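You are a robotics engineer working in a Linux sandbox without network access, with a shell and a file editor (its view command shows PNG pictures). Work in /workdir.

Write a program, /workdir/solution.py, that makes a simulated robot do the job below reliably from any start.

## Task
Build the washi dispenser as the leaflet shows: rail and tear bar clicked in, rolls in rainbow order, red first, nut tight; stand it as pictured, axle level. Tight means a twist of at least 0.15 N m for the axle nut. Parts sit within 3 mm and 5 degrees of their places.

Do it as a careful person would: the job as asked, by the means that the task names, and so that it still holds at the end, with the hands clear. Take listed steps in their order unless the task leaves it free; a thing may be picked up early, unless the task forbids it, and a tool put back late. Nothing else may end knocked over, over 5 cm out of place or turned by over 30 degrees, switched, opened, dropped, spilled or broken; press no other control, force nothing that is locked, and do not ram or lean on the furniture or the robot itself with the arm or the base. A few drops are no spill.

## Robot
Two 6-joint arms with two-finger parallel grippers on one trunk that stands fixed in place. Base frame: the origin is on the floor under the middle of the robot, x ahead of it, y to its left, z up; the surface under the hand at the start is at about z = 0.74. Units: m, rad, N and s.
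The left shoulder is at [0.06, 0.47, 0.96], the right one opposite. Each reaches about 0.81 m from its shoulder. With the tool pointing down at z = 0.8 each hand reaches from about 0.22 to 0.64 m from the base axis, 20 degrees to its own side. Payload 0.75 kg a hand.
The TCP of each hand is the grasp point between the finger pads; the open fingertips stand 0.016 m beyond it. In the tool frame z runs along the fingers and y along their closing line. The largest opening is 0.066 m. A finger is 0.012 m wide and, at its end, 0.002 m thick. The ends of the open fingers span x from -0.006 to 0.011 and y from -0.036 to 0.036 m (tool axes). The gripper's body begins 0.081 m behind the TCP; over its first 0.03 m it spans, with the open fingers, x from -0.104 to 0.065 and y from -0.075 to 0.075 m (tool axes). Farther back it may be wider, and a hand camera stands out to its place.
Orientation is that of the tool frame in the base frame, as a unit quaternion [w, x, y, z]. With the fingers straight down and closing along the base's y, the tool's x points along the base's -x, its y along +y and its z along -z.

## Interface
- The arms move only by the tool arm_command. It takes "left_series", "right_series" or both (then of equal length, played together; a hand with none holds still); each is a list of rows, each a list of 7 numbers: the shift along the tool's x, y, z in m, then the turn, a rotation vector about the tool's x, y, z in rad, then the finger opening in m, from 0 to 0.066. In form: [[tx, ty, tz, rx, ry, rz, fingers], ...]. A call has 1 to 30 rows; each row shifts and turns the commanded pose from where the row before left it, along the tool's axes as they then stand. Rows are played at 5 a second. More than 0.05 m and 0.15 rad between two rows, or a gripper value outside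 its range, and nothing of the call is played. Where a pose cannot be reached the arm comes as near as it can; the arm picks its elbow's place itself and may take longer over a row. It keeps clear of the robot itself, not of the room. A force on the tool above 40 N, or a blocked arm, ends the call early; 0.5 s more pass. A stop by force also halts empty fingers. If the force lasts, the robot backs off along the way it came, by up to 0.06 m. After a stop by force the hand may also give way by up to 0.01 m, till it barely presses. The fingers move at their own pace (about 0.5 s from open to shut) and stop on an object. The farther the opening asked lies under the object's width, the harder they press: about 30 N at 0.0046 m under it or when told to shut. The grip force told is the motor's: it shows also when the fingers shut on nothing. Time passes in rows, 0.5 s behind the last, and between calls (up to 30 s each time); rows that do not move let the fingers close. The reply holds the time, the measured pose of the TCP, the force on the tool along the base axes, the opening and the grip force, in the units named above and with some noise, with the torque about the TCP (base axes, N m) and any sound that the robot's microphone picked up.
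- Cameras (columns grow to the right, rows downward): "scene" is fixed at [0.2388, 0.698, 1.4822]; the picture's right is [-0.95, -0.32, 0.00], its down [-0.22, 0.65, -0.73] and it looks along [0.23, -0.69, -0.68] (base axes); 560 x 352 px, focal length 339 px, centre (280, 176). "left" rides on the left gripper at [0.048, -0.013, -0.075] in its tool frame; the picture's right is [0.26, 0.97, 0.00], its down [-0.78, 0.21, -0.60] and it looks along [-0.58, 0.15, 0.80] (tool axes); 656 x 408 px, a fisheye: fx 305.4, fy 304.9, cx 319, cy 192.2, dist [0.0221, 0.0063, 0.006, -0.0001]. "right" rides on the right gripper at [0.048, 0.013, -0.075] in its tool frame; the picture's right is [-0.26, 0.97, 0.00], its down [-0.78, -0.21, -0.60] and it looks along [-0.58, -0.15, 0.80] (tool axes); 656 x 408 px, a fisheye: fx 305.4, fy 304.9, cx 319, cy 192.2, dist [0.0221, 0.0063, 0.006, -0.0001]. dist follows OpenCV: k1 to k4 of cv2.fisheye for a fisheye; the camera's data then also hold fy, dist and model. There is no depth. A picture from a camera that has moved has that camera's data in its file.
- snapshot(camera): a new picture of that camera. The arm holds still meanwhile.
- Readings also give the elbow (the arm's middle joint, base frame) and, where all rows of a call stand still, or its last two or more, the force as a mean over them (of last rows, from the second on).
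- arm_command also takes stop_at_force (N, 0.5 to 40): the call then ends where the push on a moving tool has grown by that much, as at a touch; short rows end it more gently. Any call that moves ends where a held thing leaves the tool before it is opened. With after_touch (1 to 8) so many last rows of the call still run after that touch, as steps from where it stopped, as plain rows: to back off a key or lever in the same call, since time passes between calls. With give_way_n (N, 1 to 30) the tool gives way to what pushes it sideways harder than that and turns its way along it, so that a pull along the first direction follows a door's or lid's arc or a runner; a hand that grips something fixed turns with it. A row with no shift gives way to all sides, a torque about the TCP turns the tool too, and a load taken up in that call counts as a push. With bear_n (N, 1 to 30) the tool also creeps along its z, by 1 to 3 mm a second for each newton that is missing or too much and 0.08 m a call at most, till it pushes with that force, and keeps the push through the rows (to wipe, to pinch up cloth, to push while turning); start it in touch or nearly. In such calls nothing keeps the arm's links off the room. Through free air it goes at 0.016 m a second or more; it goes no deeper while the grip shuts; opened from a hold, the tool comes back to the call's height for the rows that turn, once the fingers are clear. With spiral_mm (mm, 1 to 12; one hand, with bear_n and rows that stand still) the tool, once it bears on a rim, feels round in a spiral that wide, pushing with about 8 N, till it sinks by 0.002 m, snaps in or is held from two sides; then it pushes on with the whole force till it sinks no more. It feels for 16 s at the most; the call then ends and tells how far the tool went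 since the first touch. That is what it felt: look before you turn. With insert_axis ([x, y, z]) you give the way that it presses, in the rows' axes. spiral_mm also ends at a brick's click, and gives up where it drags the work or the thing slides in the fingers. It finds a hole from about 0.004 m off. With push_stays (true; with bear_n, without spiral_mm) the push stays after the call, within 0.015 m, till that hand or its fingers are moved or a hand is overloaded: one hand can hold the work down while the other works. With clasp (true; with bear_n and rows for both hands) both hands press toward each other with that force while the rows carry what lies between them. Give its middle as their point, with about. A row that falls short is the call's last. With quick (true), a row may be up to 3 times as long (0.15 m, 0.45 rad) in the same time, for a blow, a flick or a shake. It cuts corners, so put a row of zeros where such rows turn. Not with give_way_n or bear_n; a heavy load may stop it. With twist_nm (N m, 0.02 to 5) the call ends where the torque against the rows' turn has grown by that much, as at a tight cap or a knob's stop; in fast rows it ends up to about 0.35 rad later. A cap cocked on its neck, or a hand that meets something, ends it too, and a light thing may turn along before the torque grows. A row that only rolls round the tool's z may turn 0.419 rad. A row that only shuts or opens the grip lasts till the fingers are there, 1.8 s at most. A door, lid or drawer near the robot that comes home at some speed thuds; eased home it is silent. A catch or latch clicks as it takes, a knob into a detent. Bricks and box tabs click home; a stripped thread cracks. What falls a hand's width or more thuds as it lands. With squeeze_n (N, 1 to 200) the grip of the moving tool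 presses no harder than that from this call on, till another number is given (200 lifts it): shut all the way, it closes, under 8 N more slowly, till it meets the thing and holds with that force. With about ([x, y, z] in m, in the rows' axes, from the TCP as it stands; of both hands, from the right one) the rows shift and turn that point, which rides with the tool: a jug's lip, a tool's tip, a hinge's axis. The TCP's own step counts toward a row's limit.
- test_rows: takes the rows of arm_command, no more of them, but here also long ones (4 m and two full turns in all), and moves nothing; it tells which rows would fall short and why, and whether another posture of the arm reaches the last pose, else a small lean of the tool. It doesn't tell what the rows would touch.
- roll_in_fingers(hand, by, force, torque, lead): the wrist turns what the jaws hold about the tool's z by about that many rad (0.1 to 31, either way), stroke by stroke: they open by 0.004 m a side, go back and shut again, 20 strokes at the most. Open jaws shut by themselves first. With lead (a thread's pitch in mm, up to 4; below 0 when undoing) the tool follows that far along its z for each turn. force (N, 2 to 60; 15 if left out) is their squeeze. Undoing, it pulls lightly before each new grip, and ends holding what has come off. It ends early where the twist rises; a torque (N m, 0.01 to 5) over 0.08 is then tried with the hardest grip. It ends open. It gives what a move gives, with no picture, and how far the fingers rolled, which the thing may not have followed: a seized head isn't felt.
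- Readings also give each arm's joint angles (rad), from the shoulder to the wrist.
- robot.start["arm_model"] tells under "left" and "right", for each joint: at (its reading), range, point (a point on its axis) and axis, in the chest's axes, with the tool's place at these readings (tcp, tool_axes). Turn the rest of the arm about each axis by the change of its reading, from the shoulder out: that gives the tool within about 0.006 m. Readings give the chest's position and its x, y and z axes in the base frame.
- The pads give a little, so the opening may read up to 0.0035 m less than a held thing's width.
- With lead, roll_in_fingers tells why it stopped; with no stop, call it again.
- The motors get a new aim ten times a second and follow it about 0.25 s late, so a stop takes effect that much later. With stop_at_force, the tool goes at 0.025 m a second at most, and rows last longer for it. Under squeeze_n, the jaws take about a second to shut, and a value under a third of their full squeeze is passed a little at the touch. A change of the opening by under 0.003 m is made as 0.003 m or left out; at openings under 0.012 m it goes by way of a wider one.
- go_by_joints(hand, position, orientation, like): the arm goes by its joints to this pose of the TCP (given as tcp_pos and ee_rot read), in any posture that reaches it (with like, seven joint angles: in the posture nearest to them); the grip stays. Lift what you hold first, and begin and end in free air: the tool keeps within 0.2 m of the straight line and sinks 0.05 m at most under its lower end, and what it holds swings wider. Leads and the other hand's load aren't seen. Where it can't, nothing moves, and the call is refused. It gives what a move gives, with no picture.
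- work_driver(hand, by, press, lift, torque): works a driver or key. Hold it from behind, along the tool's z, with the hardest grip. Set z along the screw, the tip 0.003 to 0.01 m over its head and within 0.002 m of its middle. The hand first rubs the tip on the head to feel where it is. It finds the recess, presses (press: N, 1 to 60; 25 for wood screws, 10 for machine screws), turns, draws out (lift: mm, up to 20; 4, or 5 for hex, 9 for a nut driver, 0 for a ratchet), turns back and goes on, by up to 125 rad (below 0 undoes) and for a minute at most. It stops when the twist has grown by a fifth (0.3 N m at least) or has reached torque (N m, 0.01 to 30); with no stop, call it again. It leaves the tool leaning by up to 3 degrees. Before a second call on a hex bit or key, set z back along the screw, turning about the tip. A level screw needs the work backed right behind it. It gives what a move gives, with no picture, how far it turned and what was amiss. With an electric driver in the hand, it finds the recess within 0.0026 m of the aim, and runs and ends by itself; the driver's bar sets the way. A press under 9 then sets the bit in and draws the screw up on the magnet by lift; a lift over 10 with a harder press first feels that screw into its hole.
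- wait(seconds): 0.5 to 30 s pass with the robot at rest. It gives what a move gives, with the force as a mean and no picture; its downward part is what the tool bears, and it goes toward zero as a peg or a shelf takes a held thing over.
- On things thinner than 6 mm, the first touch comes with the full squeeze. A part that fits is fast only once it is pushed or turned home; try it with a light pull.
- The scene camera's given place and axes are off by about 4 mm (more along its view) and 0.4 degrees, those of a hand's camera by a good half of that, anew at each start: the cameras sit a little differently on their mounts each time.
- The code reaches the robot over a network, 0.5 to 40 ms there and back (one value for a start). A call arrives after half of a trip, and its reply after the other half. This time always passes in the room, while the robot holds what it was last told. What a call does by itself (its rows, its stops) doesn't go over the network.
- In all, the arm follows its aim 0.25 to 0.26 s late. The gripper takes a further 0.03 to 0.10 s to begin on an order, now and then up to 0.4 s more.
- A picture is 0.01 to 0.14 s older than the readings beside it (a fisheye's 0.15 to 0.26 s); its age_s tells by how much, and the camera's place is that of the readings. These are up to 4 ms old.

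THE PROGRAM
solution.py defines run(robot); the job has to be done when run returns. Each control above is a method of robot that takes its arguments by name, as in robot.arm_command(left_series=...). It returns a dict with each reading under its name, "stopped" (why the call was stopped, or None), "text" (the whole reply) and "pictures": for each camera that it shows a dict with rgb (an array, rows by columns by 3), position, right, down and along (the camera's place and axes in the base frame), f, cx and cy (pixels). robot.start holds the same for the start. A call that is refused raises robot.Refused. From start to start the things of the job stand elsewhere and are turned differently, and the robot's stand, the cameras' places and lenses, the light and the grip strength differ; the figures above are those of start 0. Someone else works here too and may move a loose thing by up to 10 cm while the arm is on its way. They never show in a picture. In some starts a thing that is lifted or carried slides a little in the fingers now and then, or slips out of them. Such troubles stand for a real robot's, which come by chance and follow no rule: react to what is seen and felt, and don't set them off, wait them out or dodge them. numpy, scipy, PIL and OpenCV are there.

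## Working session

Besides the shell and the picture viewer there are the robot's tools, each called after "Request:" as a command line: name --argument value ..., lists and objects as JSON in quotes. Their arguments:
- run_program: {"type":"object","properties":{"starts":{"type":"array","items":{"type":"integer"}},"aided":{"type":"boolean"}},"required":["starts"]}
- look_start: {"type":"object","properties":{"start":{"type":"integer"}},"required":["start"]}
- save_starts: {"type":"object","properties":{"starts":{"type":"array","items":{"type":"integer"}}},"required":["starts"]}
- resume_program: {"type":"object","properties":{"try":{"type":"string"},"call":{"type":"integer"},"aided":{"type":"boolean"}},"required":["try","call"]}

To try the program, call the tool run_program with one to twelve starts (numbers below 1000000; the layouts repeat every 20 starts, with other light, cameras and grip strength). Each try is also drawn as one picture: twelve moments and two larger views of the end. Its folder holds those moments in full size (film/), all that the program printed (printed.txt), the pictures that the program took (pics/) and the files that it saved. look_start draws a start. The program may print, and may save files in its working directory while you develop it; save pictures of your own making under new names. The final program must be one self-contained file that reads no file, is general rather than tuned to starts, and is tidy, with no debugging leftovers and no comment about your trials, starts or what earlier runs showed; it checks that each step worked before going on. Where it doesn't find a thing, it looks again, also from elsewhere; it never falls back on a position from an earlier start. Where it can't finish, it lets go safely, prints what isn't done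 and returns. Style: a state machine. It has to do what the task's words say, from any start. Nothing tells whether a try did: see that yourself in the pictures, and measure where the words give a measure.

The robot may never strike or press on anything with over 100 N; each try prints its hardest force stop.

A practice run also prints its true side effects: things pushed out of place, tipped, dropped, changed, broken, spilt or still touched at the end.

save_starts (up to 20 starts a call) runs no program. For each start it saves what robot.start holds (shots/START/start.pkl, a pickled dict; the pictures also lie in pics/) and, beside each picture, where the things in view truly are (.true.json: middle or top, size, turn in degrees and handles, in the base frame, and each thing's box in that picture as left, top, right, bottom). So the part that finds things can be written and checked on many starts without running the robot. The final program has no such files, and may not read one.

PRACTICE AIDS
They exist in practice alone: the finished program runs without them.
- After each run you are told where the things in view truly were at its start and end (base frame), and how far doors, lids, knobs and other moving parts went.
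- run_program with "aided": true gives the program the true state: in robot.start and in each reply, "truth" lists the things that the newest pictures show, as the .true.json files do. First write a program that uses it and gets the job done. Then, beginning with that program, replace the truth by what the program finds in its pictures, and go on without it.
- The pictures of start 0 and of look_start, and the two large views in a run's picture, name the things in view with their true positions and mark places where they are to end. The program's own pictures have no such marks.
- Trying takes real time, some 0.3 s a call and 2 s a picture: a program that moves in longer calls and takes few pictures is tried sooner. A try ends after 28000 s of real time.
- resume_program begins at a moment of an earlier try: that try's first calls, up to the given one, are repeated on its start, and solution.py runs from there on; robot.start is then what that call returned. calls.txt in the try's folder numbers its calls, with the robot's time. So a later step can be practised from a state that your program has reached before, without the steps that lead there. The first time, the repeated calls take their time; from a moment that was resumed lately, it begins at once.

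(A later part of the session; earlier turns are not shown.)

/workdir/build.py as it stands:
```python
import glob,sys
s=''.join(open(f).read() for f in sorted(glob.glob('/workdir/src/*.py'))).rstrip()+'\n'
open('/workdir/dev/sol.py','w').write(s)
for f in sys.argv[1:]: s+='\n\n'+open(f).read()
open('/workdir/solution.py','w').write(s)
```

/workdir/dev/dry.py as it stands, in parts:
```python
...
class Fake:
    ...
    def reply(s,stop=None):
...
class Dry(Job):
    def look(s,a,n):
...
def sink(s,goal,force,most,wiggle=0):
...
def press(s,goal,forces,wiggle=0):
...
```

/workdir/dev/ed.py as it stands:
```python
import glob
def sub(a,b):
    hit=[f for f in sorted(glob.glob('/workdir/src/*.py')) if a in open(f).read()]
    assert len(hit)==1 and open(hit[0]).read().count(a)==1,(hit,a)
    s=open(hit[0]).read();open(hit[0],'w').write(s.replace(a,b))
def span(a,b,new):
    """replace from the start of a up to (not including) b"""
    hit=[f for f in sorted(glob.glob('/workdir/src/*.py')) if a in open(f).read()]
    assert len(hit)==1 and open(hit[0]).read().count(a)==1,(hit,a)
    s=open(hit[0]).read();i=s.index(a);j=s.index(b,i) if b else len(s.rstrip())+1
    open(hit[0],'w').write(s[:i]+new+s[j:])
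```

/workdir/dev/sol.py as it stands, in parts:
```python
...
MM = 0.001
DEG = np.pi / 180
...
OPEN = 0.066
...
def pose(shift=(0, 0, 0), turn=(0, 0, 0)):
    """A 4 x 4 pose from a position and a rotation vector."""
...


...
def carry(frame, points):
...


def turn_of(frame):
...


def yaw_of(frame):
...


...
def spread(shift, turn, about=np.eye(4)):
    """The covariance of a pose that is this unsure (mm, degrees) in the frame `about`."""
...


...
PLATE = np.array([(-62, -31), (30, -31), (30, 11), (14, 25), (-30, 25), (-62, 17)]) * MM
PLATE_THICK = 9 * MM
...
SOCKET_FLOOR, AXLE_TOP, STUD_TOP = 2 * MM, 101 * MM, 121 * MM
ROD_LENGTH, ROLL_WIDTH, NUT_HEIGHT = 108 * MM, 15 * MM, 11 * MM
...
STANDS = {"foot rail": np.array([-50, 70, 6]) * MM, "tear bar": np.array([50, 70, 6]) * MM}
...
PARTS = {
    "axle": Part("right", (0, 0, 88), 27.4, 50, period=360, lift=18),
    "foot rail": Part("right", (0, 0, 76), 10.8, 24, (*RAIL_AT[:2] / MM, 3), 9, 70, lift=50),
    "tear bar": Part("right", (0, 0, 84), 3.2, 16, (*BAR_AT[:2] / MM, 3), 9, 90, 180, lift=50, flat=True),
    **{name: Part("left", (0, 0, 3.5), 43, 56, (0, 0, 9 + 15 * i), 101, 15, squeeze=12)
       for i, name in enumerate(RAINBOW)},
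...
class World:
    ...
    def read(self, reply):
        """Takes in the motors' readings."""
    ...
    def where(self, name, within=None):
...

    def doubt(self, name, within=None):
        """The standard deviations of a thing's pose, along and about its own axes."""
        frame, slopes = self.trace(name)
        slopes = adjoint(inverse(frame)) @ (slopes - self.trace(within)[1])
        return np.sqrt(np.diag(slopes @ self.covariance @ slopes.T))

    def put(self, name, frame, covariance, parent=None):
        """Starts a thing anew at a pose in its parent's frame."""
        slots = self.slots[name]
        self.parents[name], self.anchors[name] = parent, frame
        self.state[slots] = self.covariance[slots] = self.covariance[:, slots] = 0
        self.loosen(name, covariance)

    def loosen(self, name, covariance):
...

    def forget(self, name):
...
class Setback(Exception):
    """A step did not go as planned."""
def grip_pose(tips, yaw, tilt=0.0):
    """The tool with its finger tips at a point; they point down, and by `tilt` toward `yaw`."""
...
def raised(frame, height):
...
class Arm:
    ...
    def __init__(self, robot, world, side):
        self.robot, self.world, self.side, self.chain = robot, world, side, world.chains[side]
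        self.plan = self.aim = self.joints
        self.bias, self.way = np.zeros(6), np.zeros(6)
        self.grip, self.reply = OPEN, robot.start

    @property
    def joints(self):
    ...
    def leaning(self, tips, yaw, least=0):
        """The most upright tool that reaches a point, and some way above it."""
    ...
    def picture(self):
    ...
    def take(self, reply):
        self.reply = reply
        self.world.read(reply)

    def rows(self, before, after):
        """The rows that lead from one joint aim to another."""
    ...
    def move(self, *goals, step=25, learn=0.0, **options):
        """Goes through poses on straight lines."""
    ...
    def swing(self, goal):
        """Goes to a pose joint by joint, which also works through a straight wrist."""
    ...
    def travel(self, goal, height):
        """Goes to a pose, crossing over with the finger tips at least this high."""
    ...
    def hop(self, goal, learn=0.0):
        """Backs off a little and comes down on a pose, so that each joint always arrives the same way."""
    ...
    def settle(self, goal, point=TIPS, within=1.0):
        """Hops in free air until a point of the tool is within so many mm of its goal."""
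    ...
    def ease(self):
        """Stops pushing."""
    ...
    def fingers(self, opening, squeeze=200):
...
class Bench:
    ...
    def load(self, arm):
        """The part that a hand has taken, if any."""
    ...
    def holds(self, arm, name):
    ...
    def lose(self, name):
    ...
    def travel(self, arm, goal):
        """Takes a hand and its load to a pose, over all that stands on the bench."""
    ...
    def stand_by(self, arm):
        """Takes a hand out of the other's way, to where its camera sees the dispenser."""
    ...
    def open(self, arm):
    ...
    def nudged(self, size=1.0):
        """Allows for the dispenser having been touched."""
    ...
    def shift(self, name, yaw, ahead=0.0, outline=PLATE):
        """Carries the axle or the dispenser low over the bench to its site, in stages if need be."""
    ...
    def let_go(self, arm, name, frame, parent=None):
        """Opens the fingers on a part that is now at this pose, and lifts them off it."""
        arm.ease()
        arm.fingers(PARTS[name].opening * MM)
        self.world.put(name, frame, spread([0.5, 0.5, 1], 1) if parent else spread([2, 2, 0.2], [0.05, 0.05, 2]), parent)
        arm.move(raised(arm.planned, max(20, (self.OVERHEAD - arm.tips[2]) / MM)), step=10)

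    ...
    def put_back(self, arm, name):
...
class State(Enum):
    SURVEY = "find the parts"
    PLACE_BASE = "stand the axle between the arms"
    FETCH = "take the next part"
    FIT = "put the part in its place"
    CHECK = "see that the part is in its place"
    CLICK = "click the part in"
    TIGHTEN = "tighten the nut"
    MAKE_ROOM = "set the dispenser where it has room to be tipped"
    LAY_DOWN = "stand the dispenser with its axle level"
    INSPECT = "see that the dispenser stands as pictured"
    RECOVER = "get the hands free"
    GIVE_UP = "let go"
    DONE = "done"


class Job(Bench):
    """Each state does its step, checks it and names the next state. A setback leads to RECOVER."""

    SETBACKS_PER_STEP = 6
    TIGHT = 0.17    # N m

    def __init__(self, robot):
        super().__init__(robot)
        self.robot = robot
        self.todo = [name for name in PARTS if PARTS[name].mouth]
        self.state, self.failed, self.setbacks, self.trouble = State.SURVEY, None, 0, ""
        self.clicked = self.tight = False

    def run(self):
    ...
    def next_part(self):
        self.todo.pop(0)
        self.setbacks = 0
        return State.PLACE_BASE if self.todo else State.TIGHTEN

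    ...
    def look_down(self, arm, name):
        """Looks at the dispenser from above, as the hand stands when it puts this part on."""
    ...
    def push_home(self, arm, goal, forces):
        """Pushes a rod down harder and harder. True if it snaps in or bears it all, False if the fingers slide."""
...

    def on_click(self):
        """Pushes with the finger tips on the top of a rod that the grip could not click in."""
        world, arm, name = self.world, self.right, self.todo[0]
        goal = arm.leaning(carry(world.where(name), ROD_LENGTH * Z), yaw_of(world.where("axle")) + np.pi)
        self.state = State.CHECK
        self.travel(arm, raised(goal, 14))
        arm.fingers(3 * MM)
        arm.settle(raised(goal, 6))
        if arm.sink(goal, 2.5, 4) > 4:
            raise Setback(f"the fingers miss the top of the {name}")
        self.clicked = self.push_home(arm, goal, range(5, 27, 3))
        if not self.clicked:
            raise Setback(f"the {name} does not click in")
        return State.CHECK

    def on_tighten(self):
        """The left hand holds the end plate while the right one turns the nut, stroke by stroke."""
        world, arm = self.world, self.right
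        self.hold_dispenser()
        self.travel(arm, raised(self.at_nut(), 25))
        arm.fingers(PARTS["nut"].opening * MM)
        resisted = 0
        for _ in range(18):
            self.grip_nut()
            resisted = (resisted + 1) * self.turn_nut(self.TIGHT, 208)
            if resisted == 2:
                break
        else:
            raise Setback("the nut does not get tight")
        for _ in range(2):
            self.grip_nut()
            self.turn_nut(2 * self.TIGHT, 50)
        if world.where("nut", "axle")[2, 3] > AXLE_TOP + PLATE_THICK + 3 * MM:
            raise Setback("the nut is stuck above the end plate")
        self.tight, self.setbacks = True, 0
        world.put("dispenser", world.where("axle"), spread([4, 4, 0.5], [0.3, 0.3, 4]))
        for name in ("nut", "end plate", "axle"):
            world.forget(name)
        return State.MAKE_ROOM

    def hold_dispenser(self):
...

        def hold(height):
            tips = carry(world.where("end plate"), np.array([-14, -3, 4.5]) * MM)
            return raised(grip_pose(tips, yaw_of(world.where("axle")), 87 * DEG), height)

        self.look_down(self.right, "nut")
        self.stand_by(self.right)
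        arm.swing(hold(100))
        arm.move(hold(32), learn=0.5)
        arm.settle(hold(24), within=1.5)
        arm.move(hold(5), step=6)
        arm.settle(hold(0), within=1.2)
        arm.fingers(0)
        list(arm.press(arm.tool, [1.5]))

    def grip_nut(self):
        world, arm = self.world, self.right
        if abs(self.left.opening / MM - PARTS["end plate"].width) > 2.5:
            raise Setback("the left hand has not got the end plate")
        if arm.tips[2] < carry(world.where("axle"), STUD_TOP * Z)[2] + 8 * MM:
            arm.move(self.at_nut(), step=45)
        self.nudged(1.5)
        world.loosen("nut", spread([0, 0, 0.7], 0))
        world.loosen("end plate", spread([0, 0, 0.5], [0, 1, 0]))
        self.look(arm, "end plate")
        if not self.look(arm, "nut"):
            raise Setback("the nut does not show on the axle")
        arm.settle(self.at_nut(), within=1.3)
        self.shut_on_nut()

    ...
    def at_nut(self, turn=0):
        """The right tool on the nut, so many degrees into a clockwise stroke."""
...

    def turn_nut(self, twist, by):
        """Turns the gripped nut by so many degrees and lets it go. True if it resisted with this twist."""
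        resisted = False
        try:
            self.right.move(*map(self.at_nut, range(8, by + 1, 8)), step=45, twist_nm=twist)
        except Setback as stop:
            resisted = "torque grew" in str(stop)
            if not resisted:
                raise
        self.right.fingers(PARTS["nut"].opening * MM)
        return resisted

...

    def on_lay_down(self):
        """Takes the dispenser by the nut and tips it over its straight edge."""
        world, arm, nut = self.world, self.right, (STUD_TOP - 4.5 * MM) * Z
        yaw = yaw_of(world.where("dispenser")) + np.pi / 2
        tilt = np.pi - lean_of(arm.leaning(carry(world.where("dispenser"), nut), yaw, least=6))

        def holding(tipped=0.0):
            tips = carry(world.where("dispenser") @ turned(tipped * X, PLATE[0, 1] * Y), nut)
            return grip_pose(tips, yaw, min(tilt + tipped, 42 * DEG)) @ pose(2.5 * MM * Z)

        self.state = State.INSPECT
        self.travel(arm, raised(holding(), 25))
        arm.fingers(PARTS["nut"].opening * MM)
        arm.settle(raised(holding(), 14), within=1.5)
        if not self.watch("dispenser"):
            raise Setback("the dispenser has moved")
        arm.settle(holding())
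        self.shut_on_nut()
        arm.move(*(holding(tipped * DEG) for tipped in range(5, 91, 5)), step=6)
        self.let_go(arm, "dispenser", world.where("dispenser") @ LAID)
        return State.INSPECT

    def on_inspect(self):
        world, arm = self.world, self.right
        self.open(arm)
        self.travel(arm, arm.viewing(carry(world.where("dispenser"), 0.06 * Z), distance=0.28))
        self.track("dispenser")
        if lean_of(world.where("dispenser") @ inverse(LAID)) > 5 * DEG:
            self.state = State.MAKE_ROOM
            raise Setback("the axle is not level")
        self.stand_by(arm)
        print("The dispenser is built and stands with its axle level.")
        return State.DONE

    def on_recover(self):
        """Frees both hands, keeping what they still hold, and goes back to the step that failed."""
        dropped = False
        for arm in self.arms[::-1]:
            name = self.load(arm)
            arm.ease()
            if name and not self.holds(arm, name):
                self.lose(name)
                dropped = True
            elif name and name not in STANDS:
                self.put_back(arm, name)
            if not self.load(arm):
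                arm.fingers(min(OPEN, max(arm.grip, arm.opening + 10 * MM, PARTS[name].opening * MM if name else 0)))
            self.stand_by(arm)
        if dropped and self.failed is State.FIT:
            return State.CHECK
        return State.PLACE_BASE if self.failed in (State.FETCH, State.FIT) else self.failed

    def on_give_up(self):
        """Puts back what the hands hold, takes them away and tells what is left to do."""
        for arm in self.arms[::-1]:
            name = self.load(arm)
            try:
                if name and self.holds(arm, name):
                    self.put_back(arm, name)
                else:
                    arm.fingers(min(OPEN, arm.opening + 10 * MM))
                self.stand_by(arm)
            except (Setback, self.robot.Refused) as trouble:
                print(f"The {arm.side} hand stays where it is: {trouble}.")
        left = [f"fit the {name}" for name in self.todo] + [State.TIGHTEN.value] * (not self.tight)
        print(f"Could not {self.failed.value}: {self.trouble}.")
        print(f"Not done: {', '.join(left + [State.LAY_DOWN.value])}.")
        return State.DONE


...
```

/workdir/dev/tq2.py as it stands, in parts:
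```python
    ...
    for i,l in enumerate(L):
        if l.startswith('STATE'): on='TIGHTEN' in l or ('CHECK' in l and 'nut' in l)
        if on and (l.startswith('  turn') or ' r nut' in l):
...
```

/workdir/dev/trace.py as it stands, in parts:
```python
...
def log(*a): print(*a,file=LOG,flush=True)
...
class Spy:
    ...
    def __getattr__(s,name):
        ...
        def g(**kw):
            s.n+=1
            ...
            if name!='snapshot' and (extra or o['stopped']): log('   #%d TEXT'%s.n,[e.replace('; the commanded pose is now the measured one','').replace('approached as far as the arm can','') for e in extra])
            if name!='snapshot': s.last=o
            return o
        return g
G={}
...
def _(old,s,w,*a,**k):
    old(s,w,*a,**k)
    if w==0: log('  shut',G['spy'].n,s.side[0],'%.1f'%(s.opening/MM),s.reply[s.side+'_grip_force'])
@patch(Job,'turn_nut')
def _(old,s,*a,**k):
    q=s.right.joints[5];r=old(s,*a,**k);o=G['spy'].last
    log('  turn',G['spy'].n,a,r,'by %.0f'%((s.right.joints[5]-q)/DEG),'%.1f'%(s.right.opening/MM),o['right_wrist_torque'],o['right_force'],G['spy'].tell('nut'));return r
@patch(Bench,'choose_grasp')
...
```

```bash
cd /workdir; for d in runs/035_*; do n=$(grep -E "shut [0-9]+ l 5" $d/log.txt | head -1 | awk '{print $2}'); echo -n "$d "; grep -E "^$((n-1)) l" $d/motion.txt | cut -c1-160; done; grep -h " r nut True" runs/035_*/log.txt | grep "g. a " | awk '{ $1=$1; print }' | sed -E 's/.* a \[ *[-0-9.]+ +[-0-9.]+ +([0-9.]+) *\].* z \[([0-9.]+), ([0-9.]+)\]/\2 \3 \1/' | python3 -c "
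import sys,collections,numpy as np
D=collections.defaultdict(list)
for l in sys.stdin:
    try: a,b,c=map(float,l.split());D[a,b].append(c)
    except: pass
for k in sorted(D): print(k,len(D[k]),np.percentile(D[k],[0,10,50,90,100]).round(1))"
```

```text
runs/035_start1 480 l 0.8 q [-1.15, 0.72, 2.06, -0.41, -1.21, 0.06] err [ 2  2 -1  3 -2  2] bias [  2 -20  -6   3  -8   1] miss [ 0.4 -0.  -0.2]
runs/035_start10 470 l 0.8 q [-1.22, 0.73, 2.07, -0.44, -1.22, 0.13] err [ 1 -1  0 -4  4  3] bias [  3 -20  -7   0  -6   1] miss [ 0.9  0.5 -0.2]
runs/035_start12 427 l 0.8 q [-1.15, 0.75, 1.98, -0.35, -1.14, 0.14] err [ 1 -1  4  5  2  0] bias [  2 -24  -5   1  -2   0] miss [-0.5  0.7 -1.1]
runs/035_start14 477 l 0.8 q [-1.16, 0.74, 2.03, -0.22, -1.18, -0.01] err [ 3  3  2  8 -2 -3] bias [  2 -21  -7  -1  -6  -1] miss [-0.2  0.4 -1.4]
runs/035_start15 521 l 0.8 q [-1.17, 0.75, 2.02, -0.24, -1.16, 0.05] err [-1  1  0 -5  1  5] bias [  0 -19  -8  -3  -5   2] miss [ 0.2  0.5 -1.1]
runs/035_start17 482 l 0.8 q [-1.11, 0.73, 2.05, -0.3, -1.15, 0.15] err [ 0  0  3 -1 -2  4] bias [  2 -23  -4  -1  -6   0] miss [ 0.1  0.9 -0.4]
runs/035_start18 471 l 0.55 q [-1.01, 0.75, 2.0, -0.25, -1.11, 0.16] err [ 3 -1  2  3 -1 -1] bias [  1 -23  -7  -2  -4   1] miss [0.6 0.9 0.2]
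runs/035_start19 479 l 0.3 q [-1.15, 0.74, 2.05, -0.18, -1.21, 0.09] err [ 0  0  2  1 -4  0] bias [  0 -24  -5  -1  -6   3] miss [-0.4  0.4  0.3]
runs/035_start4 442 l 0.8 q [-0.96, 0.77, 1.94, -0.11, -1.0, 0.07] err [ 1  1  0  0  2 -3] bias [  1 -23  -7  -5  -5   1] miss [ 0.4  0.6 -1.3]
runs/035_start6 486 l 0.8 q [-1.18, 0.72, 2.08, -0.33, -1.23, 0.15] err [-2 -1  1 -4  2  0] bias [  0 -21  -7  -3  -5   3] miss [-0.5  0.2 -0.2]
runs/035_start7 509 l 0.8 q [-1.22, 0.71, 2.13, -0.33, -1.26, 0.13] err [ 2  0 -2  4  5 -2] bias [  0 -20  -7  -1  -5   1] miss [ 0.4 -0.5 -0.3]
runs/035_start9 484 l 0.8 q [-1.23, 0.73, 2.08, -0.28, -1.22, 0.1] err [ 1 -1  2 -1  1  3] bias [  0 -21  -7  -2  -8   3] miss [ 0.6  0.9 -0.4]
(0.85, 0.861) 78 [109.3 109.8 110.4 110.9 111.3]
(0.85, 0.862) 3 [111.  111.  111.1 111.3 111.3]
(0.851, 0.862) 24 [110.7 111.1 111.6 112.3 112.6]
(0.852, 0.863) 24 [111.7 112.4 113.2 113.5 113.7]
(0.853, 0.864) 12 [113.3 113.3 113.6 114.  114.1]
(0.854, 0.865) 24 [113.7 113.9 114.3 114.9 115.1]
(0.855, 0.866) 24 [114.4 115.  115.4 115.8 116. ]
(0.856, 0.867) 24 [115.1 115.4 115.8 116.3 116.4]
```

```bash
cd /workdir/dev; python3 - <<'E'
from ed import *
span("    def doubt(self","    def put(self","")
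sub("        self.grip, self.reply = OPEN, robot.start\n","        self.grip, self.reply = OPEN, robot.start\n        self.heard_pop = False\n")
sub("        self.reply = reply\n        self.world.read(reply)\n","        self.reply = reply\n        self.heard_pop |= \"pop\" in reply[\"text\"]\n        self.world.read(reply)\n")
sub('''    TIGHTEN = "tighten the nut"
''','''    HOLD = "hold the dispenser"
    RUN_DOWN = "run the nut down"
    TIGHTEN = "tighten the nut"
    RECLICK = "click in again what has popped out"
''')
sub('''    TIGHT = 0.17    # N m
''','''    SNUG, TIGHT = 0.09, 0.15    # N m
    BEGINS_AT = {State.FETCH: State.PLACE_BASE, State.FIT: State.PLACE_BASE,
                 State.RUN_DOWN: State.HOLD, State.TIGHTEN: State.HOLD}
''')
sub("return State.PLACE_BASE if self.todo else State.TIGHTEN","return State.PLACE_BASE if self.todo else State.HOLD")
span("    def on_click(self):","    def grip_nut(self):",'''    def on_click(self):
        self.state = State.CHECK
        self.push_on_top(self.todo[0], self.world.where(self.todo[0]))
        self.clicked = True
        return State.CHECK

    def push_on_top(self, name, frame):
        """Clicks a rod in with the finger tips on its top."""
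        arm = self.right
        goal = arm.leaning(carry(frame, ROD_LENGTH * Z), yaw_of(self.world.where("axle")) + np.pi)
        self.travel(arm, raised(goal, 14))
        arm.fingers(3 * MM)
        arm.settle(raised(goal, 6))
        if arm.sink(goal, 2.5, 4) > 4:
            raise Setback(f"the fingers miss the top of the {name}")
        if not self.push_home(arm, goal, range(5, 27, 3)):
            raise Setback(f"the {name} does not click in")

    def on_hold(self):
        """The left hand takes the end plate beside the axle, levels it and bears on it lightly."""
        world, arm = self.world, self.left

        def hold(height, tilt=87 * DEG):
            tips = carry(world.where("end plate"), np.array([-14, -3, 4.5]) * MM)
            return raised(grip_pose(tips, yaw_of(world.where("axle")), tilt), height)

        self.look_down(self.right, "nut")
        world.loosen("end plate", spread(0, [0, 2, 0], pose(-14 * MM * X)))
        self.look(self.right, "end plate")
        self.stand_by(self.right)
        arm.swing(hold(100))
        arm.move(hold(32), learn=0.5)
        arm.settle(hold(24), within=1.5)
        arm.move(hold(5), step=6)
        arm.settle(hold(0), within=1.2)
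        arm.fingers(0)
        droop = np.clip(-turn_of(world.where("end plate", "axle"))[1], 0, 6 * DEG)
        arm.move(hold(0, 87 * DEG - droop), step=5)
        list(arm.press(arm.tool, [1.5]))
        world.put("end plate", pose(AXLE_TOP * Z), spread([0.5, 0.5, 1], [1, 2, 0.5]), "axle")
        self.travel(self.right, raised(self.at_nut(), 25))
        self.right.fingers(PARTS["nut"].opening * MM)
        return State.RUN_DOWN

    def on_run_down(self):
        """Turns the nut in long strokes until it has resisted twice."""
        resisted = 0
        for _ in range(18):
            resisted = (resisted + 1) * self.turn_nut(self.SNUG, 208, 8)
            if resisted == 2 and self.world.where("nut", "axle")[2, 3] < AXLE_TOP + PLATE_THICK + 2 * MM:
                return State.TIGHTEN
        raise Setback("the nut does not get down to the end plate")

    def on_tighten(self):
        """Turns the nut in short strokes until it is felt to be tight, and then as hard as the fingers can."""
        self.tight = any(self.turn_nut(self.TIGHT, 48, 4) for _ in range(6))
        for _ in range(2):
            self.turn_nut(2 * self.TIGHT, 48, 4)
        self.setbacks = 0
        return State.RECLICK

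    def on_reclick(self):
        """A pop tells that the rail or the bar has left its click, so both are pushed home again."""
        world = self.world
        self.nudged(3)
        self.stand_by(self.right)
        self.stand_by(self.left)
        for name in STANDS if any(arm.heard_pop for arm in self.arms) else ():
            self.look_down(self.right, "nut")
            self.push_on_top(name, world.where("axle") @ pose(np.array(PARTS[name].seat) * MM))
        world.put("dispenser", world.where("axle"), spread([4, 4, 0.5], [0.3, 0.3, 4]))
        for name in ("nut", "end plate", "axle"):
            world.forget(name)
        return State.MAKE_ROOM

''')
span("    def turn_nut(self","    def on_lay_down",'''    def turn_nut(self, twist, by, pace):
        """One stroke of so many degrees, so many a row. True if the nut stops it with this twist, or holds out."""
        self.grip_nut()
        resisted = False
        try:
            self.right.move(*map(self.at_nut, range(pace, by + 1, pace)), step=45, twist_nm=twist)
        except Setback as stop:
            slipped = "left the tool" in str(stop)
            resisted = "torque grew" in str(stop) or slipped and twist <= self.SNUG
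            if not (resisted or slipped):
                raise
        self.right.fingers((PARTS["nut"].opening + 6) * MM)
        return resisted

    def on_make_room(self):
        self.shift("dispenser", -90 * DEG, 0.11, np.vstack([PLATE, PLATE[:2] - [0, STUD_TOP]]))
        return State.LAY_DOWN

''')
sub('''        print("The dispenser is built and stands with its axle level.")
''','''        print("The dispenser is built and stands with its axle level.")
        if not self.tight:
            print(f"Not sure: the fingers slipped on the nut before they felt {self.TIGHT} N m.")
''')
span('''            arm.ease()
            if name and not self.holds''',"    def on_give_up",'''            if name and not self.holds(arm, name):
                self.lose(name)
                dropped = True
            if not self.load(arm):
                arm.fingers(min(OPEN, max(arm.grip, arm.opening + 10 * MM, PARTS[name].opening * MM if name else 0)))
            arm.ease()
            if self.load(arm) and name not in STANDS:
                self.put_back(arm, name)
            self.stand_by(arm)
        if dropped and self.failed is State.FIT:
            return State.CHECK
        return self.BEGINS_AT.get(self.failed, self.failed)

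''')
s=open('trace.py').read()
s=s.replace("""    q=s.right.joints[5];r=old(s,*a,**k);o=G['spy'].last
""","""    r=old(s,*a,**k);o=G['spy'].twist;q=G['q']
""").replace("if name!='snapshot': s.last=o","if name!='snapshot': s.last=o\n            if 'twist_nm' in kw: s.twist=o").replace("    old(s,w,*a,**k)\n","    old(s,w,*a,**k)\n    if w==0: G['q']=s.joints[5]\n")
open('trace.py','w').write(s)
E
cat > opt.py <<'E'
MOST=4
def state(tag):
    s=G['spy'];o=s.last
    log('EXP',s.n,tag,'F',o['right_force'],*[(s.raw[k]['foot_top_z'],s.raw[k]['centre'][2],s.raw[k]['tilt']) for k in('axle','end plate','foot rail','tear bar')])
def STOP(job):
    w,arm=job.world,job.right
    if job.todo[:1]==['red']: job.todo=['end plate','nut']
    def peek(tag):
        job.left.picture();state(tag)
    if job.state in(State.RECLICK,State.MAKE_ROOM): peek(job.state.name)
    if job.state is State.HOLD and not G.get('done'):
        G['done']=1
        for x,y in((-12,-25),(-40,14),(-12,19),(-55,-25),(-12,-25),(22,-22)):
            job.nudged(3);job.look_down(arm,'nut');w.loosen('end plate',spread([0,0,1],[2,2,0]));job.look(arm,'end plate')
            A=w.where('end plate');g=grip_pose(carry(A,[x*MM,y*MM,.009]),yaw_of(A)+np.pi)
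            job.travel(arm,raised(g,20));arm.fingers(.003);arm.settle(raised(g,6),within=2);arm.hop(g)
            for f in arm.press(g,(3,8,14,20,26)):
                if arm.heard_pop: break
            peek('pushed %s %s %s'%(x,y,f));list(arm.press(g,(5,0)));arm.move(raised(g,30))
            if arm.heard_pop: break
        job.nudged(3);w.loosen('end plate',spread([0,0,1],[2,2,0]))
    return job.state is State.MAKE_ROOM
E
cd ..; python3 build.py; cd dev; python3 dry.py 0 3; cd ..;python3 build.py dev/trace.py dev/opt.py
```

```text
0 [ 0.41 -0.03] 296 2205 12s ax12 fo12 te20 re16 or16 ye16 gr16 bl16 pu16 en0 nu4 di36 j5 -1.08 HOLD low 0.05 HOLD j3 0.62 FETCH:end j6 0.3 RUN_DOWN j4 2.11 INSPECT -dq -0.37 FETCH:end gap 0.01 TIGHTEN body 0.22 SURVEY:fo
3 [ 0.33 -0.01] 295 2130 8s ax32 fo4 te12 re0 or0 ye0 gr0 bl0 pu0 en0 nu0 di20 j5 -1.24 HOLD low 0.05 HOLD j3 0.79 INSPECT j6 0.3 RUN_DOWN j4 2.17 INSPECT -dq -0.26 FETCH:red gap 0.01 TIGHTEN body 0.15 INSPECT
```

```bash
cd /workdir/dev; python3 - <<'E'
from ed import *
span("        def hold(height, tilt=87 * DEG):","        list(arm.press(arm.tool, [1.5]))",'''        def hold(height):
            tips = carry(world.where("end plate"), np.array([-14, -3, 4.5]) * MM)
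            droop = np.clip(-turn_of(world.where("end plate", "axle"))[1], 0, 6 * DEG)
            return raised(grip_pose(tips, yaw_of(world.where("axle")), 88 * DEG + droop), height)

        self.look_down(self.right, "nut")
        world.loosen("end plate", spread(0, [0, 2, 0], pose(-14 * MM * X)))
        self.look(self.right, "end plate")
        self.stand_by(self.right)
        arm.swing(hold(100))
        arm.move(hold(32), learn=0.5)
        arm.settle(hold(24), within=1.5)
        arm.move(hold(5), step=6)
        arm.settle(hold(0), within=1.2)
        arm.fingers(0)
        world.put("end plate", pose(AXLE_TOP * Z), spread([0.5, 0.5, 1], [1, 2, 0.5]), "axle")
        arm.move(hold(0), step=5)
''')
sub('''        list(arm.press(arm.tool, [1.5]))
        world.put("end plate", pose(AXLE_TOP * Z), spread([0.5, 0.5, 1], [1, 2, 0.5]), "axle")
''','''        list(arm.press(arm.tool, [1.5]))
''')
E
cd ..; python3 build.py; cd dev; python3 dry.py 0 3; cd ..;python3 build.py dev/trace.py dev/opt.py
```

```text
0 [ 0.41 -0.03] 296 2205 12s ax12 fo12 te20 re16 or16 ye16 gr16 bl16 pu16 en0 nu4 di36 j5 -1.2 HOLD low 0.04 HOLD j3 0.62 FETCH:end j6 0.3 RUN_DOWN j4 2.11 INSPECT -dq -0.37 FETCH:end gap 0.01 TIGHTEN body 0.22 SURVEY:fo
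3 [ 0.33 -0.01] 295 2130 8s ax32 fo4 te12 re0 or0 ye0 gr0 bl0 pu0 en0 nu0 di20 j5 -1.37 HOLD low 0.04 HOLD j3 0.79 INSPECT j6 0.3 RUN_DOWN j4 2.17 INSPECT -dq -0.26 FETCH:red gap 0.01 TIGHTEN body 0.15 INSPECT
```

Request:
run_program --starts '[1,7,10,18]' --aided true

```text
start 1: the program ran to its end; ended at 500 s after 361 calls; force stops 0; side effects: wd end is still touched; picture: runs/041_start1/film.png
truly, at the start (base frame, m): dispenser axle middle [0.398, -0.081, 0.8], turned 158.0 degrees; red striped washi roll middle [0.455, 0.24, 0.753], turned -1.0 degrees; orange striped washi roll middle [0.524, 0.243, 0.753], turned 100.0 degrees; yellow striped washi roll middle [0.503, 0.128, 0.753], turned 162.0 degrees; green striped washi roll middle [0.317, 0.327, 0.753], turned 37.0 degrees; blue striped washi roll middle [0.416, 0.32, 0.753], turned 56.0 degrees; purple striped washi roll middle [0.348, 0.14, 0.753], turned 91.0 degrees; end plate middle [0.387, -0.279, 0.762], turned -94.0 degrees; tear bar middle [0.501, -0.371, 0.8], turned -94.0 degrees; foot rail middle [0.508, -0.273, 0.8], turned -94.0 degrees; axle nut middle [0.465, -0.281, 0.751], turned -101.0 degrees; dispenser parts tray middle [0.435, -0.318, 0.755], turned -94.0 degrees; tape tray middle [0.422, 0.227, 0.745], turned -92.0 degrees; dispenser leaflet middle [0.72, -0.076, 0.873], turned -91.0 degrees
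truly, at the end (base frame, m): dispenser axle middle [0.33, -0.022, 0.8], turned -51.0 degrees; red striped washi roll middle [0.455, 0.24, 0.753], turned -1.0 degrees; orange striped washi roll middle [0.524, 0.243, 0.753], turned 100.0 degrees; yellow striped washi roll middle [0.503, 0.128, 0.753], turned 162.0 degrees; green striped washi roll middle [0.317, 0.327, 0.753], turned 37.0 degrees; blue striped washi roll middle [0.416, 0.32, 0.753], turned 56.0 degrees; purple striped washi roll middle [0.348, 0.14, 0.753], turned 91.0 degrees; end plate middle [0.33, -0.022, 0.845], turned -52.0 degrees; tear bar middle [0.312, 0.01, 0.796], turned -51.0 degrees; foot rail middle [0.303, -0.015, 0.796], turned -92.0 degrees; axle nut middle [0.342, -0.033, 0.861], turned -37.0 degrees; tape tray middle [0.422, 0.227, 0.745], turned -92.0 degrees; dispenser parts tray middle [0.434, -0.318, 0.755], turned -94.0 degrees; dispenser leaflet middle [0.72, -0.076, 0.873], turned -91.0 degrees
halt

start 7: the program ran to its end; ended at 516 s after 378 calls; force stops 0; side effects: none; picture: runs/041_start7/film.png
truly, at the start (base frame, m): dispenser axle middle [0.305, -0.04, 0.8], turned 105.0 degrees; red striped washi roll middle [0.468, 0.339, 0.753], turned -117.0 degrees; orange striped washi roll middle [0.316, 0.303, 0.753], turned -147.0 degrees; yellow striped washi roll middle [0.498, 0.246, 0.753], turned -91.0 degrees; green striped washi roll middle [0.276, 0.402, 0.753], turned 9.0 degrees; blue striped washi roll middle [0.445, 0.419, 0.753], turned 106.0 degrees; purple striped washi roll middle [0.395, 0.246, 0.753], turned 8.0 degrees; end plate middle [0.338, -0.242, 0.762], turned -90.0 degrees; tear bar middle [0.459, -0.327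, 0.8], turned -90.0 degrees; foot rail middle [0.458, -0.228, 0.8], turned -90.0 degrees; axle nut middle [0.406, -0.192, 0.751], turned 150.0 degrees; tape tray middle [0.397, 0.32, 0.745], turned -84.0 degrees; dispenser parts tray middle [0.389, -0.278, 0.755], turned -90.0 degrees; dispenser leaflet middle [0.679, 0.041, 0.873], turned -91.0 degrees
truly, at the end (base frame, m): dispenser axle middle [0.295, -0.018, 0.8], turned -58.0 degrees; red striped washi roll middle [0.468, 0.339, 0.753], turned -117.0 degrees; orange striped washi roll middle [0.316, 0.303, 0.753], turned -147.0 degrees; yellow striped washi roll middle [0.498, 0.246, 0.753], turned -91.0 degrees; blue striped washi roll middle [0.445, 0.419, 0.753], turned 106.0 degrees; purple striped washi roll middle [0.395, 0.246, 0.753], turned 8.0 degrees; end plate middle [0.295, -0.018, 0.845], turned -58.0 degrees; tear bar middle [0.281, 0.016, 0.796], turned -59.0 degrees; foot rail middle [0.269, -0.008, 0.796], turned -115.0 degrees; axle nut middle [0.306, -0.03, 0.861], turned -161.0 degrees; dispenser parts tray middle [0.388, -0.278, 0.755], turned -90.0 degrees; tape tray middle [0.397, 0.32, 0.745], turned -84.0 degrees; dispenser leaflet middle [0.679, 0.041, 0.873], turned -91.0 degrees
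halt

start 10: the program ran to its end; ended at 482 s after 331 calls; force stops 0; side effects: none; picture: runs/041_start10/film.png
truly, at the start (base frame, m): dispenser axle middle [0.414, -0.024, 0.8], turned -27.0 degrees; red striped washi roll middle [0.407, 0.298, 0.753], turned 165.0 degrees; orange striped washi roll middle [0.378, 0.384, 0.753], turned -82.0 degrees; yellow striped washi roll middle [0.508, 0.297, 0.753], turned 165.0 degrees; green striped washi roll middle [0.301, 0.397, 0.753], turned 107.0 degrees; blue striped washi roll middle [0.445, 0.383, 0.753], turned 90.0 degrees; purple striped washi roll middle [0.344, 0.206, 0.753], turned 10.0 degrees; end plate middle [0.356, -0.222, 0.762], turned -91.0 degrees; tear bar middle [0.474, -0.309, 0.8], turned -91.0 degrees; foot rail middle [0.476, -0.21, 0.8], turned -91.0 degrees; axle nut middle [0.294, -0.211, 0.751], turned 91.0 degrees; dispenser parts tray middle [0.405, -0.259, 0.755], turned -91.0 degrees; tape tray middle [0.395, 0.305, 0.745], turned -90.0 degrees; dispenser leaflet middle [0.698, 0.036, 0.873], turned -91.0 degrees
truly, at the end (base frame, m): dispenser axle middle [0.314, -0.018, 0.8], turned -58.0 degrees; red striped washi roll middle [0.407, 0.298, 0.753], turned 165.0 degrees; orange striped washi roll middle [0.378, 0.384, 0.753], turned -82.0 degrees; yellow striped washi roll middle [0.508, 0.297, 0.753], turned 165.0 degrees; green striped washi roll middle [0.301, 0.397, 0.753], turned 107.0 degrees; blue striped washi roll middle [0.445, 0.383, 0.753], turned 90.0 degrees; purple striped washi roll middle [0.344, 0.206, 0.753], turned 10.0 degrees; end plate middle [0.356, -0.222, 0.762], turned -91.0 degrees; tear bar middle [0.474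, -0.309, 0.8], turned -91.0 degrees; foot rail middle [0.288, -0.008, 0.796], turned -123.0 degrees; axle nut middle [0.294, -0.211, 0.751], turned 91.0 degrees; tape tray middle [0.395, 0.305, 0.745], turned -90.0 degrees; dispenser parts tray middle [0.405, -0.259, 0.755], turned -91.0 degrees
halt

start 18: the program ran to its end; ended at 870 s after 532 calls; force stops 0; side effects: wd end is still touched; picture: runs/041_start18/film.png
truly, at the start (base frame, m): dispenser axle middle [0.533, -0.029, 0.8], turned -131.0 degrees; red striped washi roll middle [0.56, 0.285, 0.753], turned 88.0 degrees; orange striped washi roll middle [0.428, 0.281, 0.753], turned 92.0 degrees; yellow striped washi roll middle [0.489, 0.289, 0.753], turned 98.0 degrees; green striped washi roll middle [0.496, 0.378, 0.753], turned 147.0 degrees; blue striped washi roll middle [0.579, 0.345, 0.753], turned 94.0 degrees; purple striped washi roll middle [0.466, 0.208, 0.753], turned 5.0 degrees; end plate middle [0.428, -0.261, 0.762], turned -82.0 degrees; tear bar middle [0.558, -0.329, 0.8], turned -82.0 degrees; foot rail middle [0.545, -0.231, 0.8], turned -82.0 degrees; axle nut middle [0.523, -0.392, 0.751], turned -131.0 degrees; tape tray middle [0.478, 0.283, 0.745], turned -88.0 degrees; dispenser parts tray middle [0.482, -0.29, 0.755], turned -82.0 degrees
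truly, at the end (base frame, m): dispenser axle middle [0.373, -0.003, 0.801], turned -55.0 degrees; red striped washi roll middle [0.56, 0.285, 0.753], turned 88.0 degrees; orange striped washi roll middle [0.428, 0.281, 0.753], turned 92.0 degrees; yellow striped washi roll middle [0.489, 0.289, 0.753], turned 98.0 degrees; green striped washi roll middle [0.496, 0.378, 0.753], turned 147.0 degrees; blue striped washi roll middle [0.579, 0.345, 0.753], turned 94.0 degrees; purple striped washi roll middle [0.466, 0.208, 0.753], turned 5.0 degrees; end plate middle [0.373, -0.002, 0.846], turned -53.0 degrees; tear bar middle [0.357, 0.03, 0.796], turned -53.0 degrees; foot rail middle [0.347, 0.006, 0.796], turned -103.0 degrees; axle nut middle [0.384, -0.013, 0.856], turned 102.0 degrees; tape tray middle [0.478, 0.283, 0.745], turned -88.0 degrees; dispenser parts tray middle [0.482, -0.29, 0.755], turned -82.0 degrees; dispenser leaflet middle [0.807, -0.003, 0.873], turned -100.0 degrees
halt
```

```bash
cd /workdir; for s in 1 7 10 18; do echo == $s; grep -E "EXP|TEXT|SETB|Trace|STATE.*(HOLD|RECL)" runs/041_start$s/log.txt | grep -v "torque grew" | cut -c1-230 | sed 's/\[0.74, 0.861\], 0.8, //' | head -40; done; sed -i "s/on='TIGHTEN' in l/on='TIGHTEN' in l or 'RUN_D' in l/" dev/tq2.py; python3 dev/tq2.py 041; python3 dev/sum.py 041 | grep ==
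```

```text
== 1
   #117 TEXT ['heard: snap']
   #170 TEXT ['heard: snap']
STATE #250 HOLD [] clock 340 real 513 cpu 16
EXP 263 pushed -12 -25 26 F [2.0, 2.2, 27.4] (0) ([0.832, 0.859], 0.845, 11) ([0.742, 0.85], 0.796, 0) ([0.742, 0.85], 0.796, 0)
EXP 281 pushed -40 14 26 F [-0.2, -2.9, 27.3] (0) ([0.829, 0.862], 0.845, 13) ([0.742, 0.85], 0.796, 0) ([0.742, 0.85], 0.796, 0)
   #282 TEXT ['heard: pop']
   #296 TEXT ["left hand out of reach, : row 1 (row 1: the arm would meet the robot's body; short by 0.003 m and 0.0 rad)"]
SETBACK #296 the left hand was stopped: out of reach [] @ check < send < follow < hop < settle < on_hold
STATE #303 HOLD [] clock 410 real 599 cpu 18
   #312 TEXT ["left hand out of reach, : row 3 (row 3: the arm would meet the robot's body; short by 0.005 m and 0.017 rad)"]
SETBACK #312 the left hand was stopped: out of reach [] @ check < send < follow < hop < settle < on_hold
STATE #319 HOLD [] clock 435 real 625 cpu 18
   #328 TEXT ["left hand out of reach, : row 3 (row 3: the arm would meet the robot's body; short by 0.006 m and 0.017 rad)"]
SETBACK #328 the left hand was stopped: out of reach [] @ check < send < follow < hop < settle < on_hold
STATE #335 HOLD [] clock 460 real 651 cpu 19
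   #345 TEXT ["left hand out of reach, : row 3 (row 3: the arm would meet the robot's body; short by 0.009 m and 0.017 rad)"]
SETBACK #345 the left hand was stopped: out of reach [] @ check < send < follow < hop < settle < on_hold
STATE #352 HOLD [] clock 486 real 678 cpu 19
   #361 TEXT ["left hand out of reach, : row 3 (row 3: the arm would meet the robot's body; short by 0.007 m and 0.017 rad)"]
SETBACK #361 the left hand was stopped: out of reach [] @ check < send < follow < hop < settle < on_hold
== 7
   #139 TEXT ['heard: snap']
   #188 TEXT ['heard: snap']
STATE #274 HOLD [] clock 363 real 550 cpu 17
EXP 284 pushed -12 -25 26 F [0.0, -3.3, 25.4] (0) ([0.832, 0.86], 0.846, 12) ([0.742, 0.85], 0.796, 0) ([0.742, 0.85], 0.796, 0)
EXP 302 pushed -40 14 26 F [2.3, 1.7, 25.1] (0) ([0.831, 0.859], 0.845, 10) ([0.742, 0.85], 0.796, 0) ([0.742, 0.85], 0.796, 0)
   #303 TEXT ['heard: pop']
   #318 TEXT ["left hand out of reach, : row 3 (row 3: the arm would meet the robot's body; short by 0.005 m and 0.0 rad)", 'the left forearm leant on something, up to 10 N']
SETBACK #318 the left hand was stopped: out of reach [] @ check < send < follow < move < on_hold
   #319 TEXT ['the left forearm leant on something, up to 9 N']
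STATE #325 HOLD [] clock 434 real 634 cpu 19
   #333 TEXT ["left hand out of reach, : row 3 (row 3: the arm would meet the robot's body; short by 0.004 m and 0.0 rad)"]
SETBACK #333 the left hand was stopped: out of reach [] @ check < send < follow < move < on_hold
STATE #340 HOLD [] clock 457 real 657 cpu 19
   #348 TEXT ["left hand out of reach, : row 3 (row 3: the arm would meet the robot's body; short by 0.005 m and 0.0 rad)"]
SETBACK #348 the left hand was stopped: out of reach [] @ check < send < follow < move < on_hold
STATE #355 HOLD [] clock 480 real 681 cpu 19
   #363 TEXT ["left hand out of reach, : row 3 (row 3: the arm would meet the robot's body; short by 0.005 m and 0.0 rad)"]
SETBACK #363 the left hand was stopped: out of reach [] @ check < send < follow < move < on_hold
STATE #370 HOLD [] clock 503 real 705 cpu 20
   #378 TEXT ["left hand out of reach, : row 3 (row 3: the arm would meet the robot's body; short by 0.005 m and 0.0 rad)"]
SETBACK #378 the left hand was stopped: out of reach [] @ check < send < follow < move < on_hold
== 10
   #140 TEXT ['heard: snap']
SETBACK #147 the foot rail is not in its place [] @ on_check
SETBACK #193 the foot rail is nowhere to be seen [] @ find < fetch < on_fetch
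SETBACK #239 the foot rail is nowhere to be seen [] @ find < fetch < on_fetch
SETBACK #285 the foot rail is nowhere to be seen [] @ find < fetch < on_fetch
SETBACK #331 the foot rail is nowhere to be seen [] @ find < fetch < on_fetch
== 18
   #109 TEXT ['heard: snap']
   #162 TEXT ['heard: snap']
STATE #250 HOLD [] clock 341 real 511 cpu 17
EXP 260 pushed -12 -25 26 F [3.0, 2.7, 32.2] (0) ([0.833, 0.859], 0.846, 12) ([0.742, 0.85], 0.796, 0) ([0.742, 0.85], 0.796, 0)
EXP 279 pushed -40 14 26 F [1.3, 3.7, 28.9] (0) ([0.829, 0.862], 0.846, 13) ([0.742, 0.85], 0.796, 0) ([0.742, 0.85], 0.796, 0)
   #280 TEXT ['heard: pop']
SETBACK #422 the nut does not get down to the end plate [] @ on_run_down
STATE #432 HOLD [] clock 722 real 1175 cpu 24
STATE #482 RECLICK [] clock 801 real 1319 cpu 25
EXP 483 RECLICK F [1.0, 0.9, 0.7] ([0.74, 0.861], 0.801, 0) ([0.841, 0.85], 0.845, 0) ([0.742, 0.85], 0.796, 0) ([0.742, 0.85], 0.796, 0)
EXP 532 MAKE_ROOM F [3.1, 3.7, 7.2] ([0.74, 0.862], 0.801, 1) ([0.84, 0.851], 0.846, 1) ([0.742, 0.85], 0.796, 1) ([0.742, 0.85], 0.796, 1)
33.0 041_start18 2203.0 2295.0 23
== 041_start1 pecks fo2 te3 en2 nu1 clicks 1 snaps 2 turns 
== 041_start7 pecks fo5 te2 en2 nu1 clicks 0 snaps 2 turns 
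== 041_start10 pecks fo5 clicks 1 snaps 1 turns 
== 041_start18 pecks fo2 te2 en2 nu1 clicks 0 snaps 2 turns ..........T131 T37 T8 T25 T12 T19 T3 T13 T16 T16 T21 ..
```

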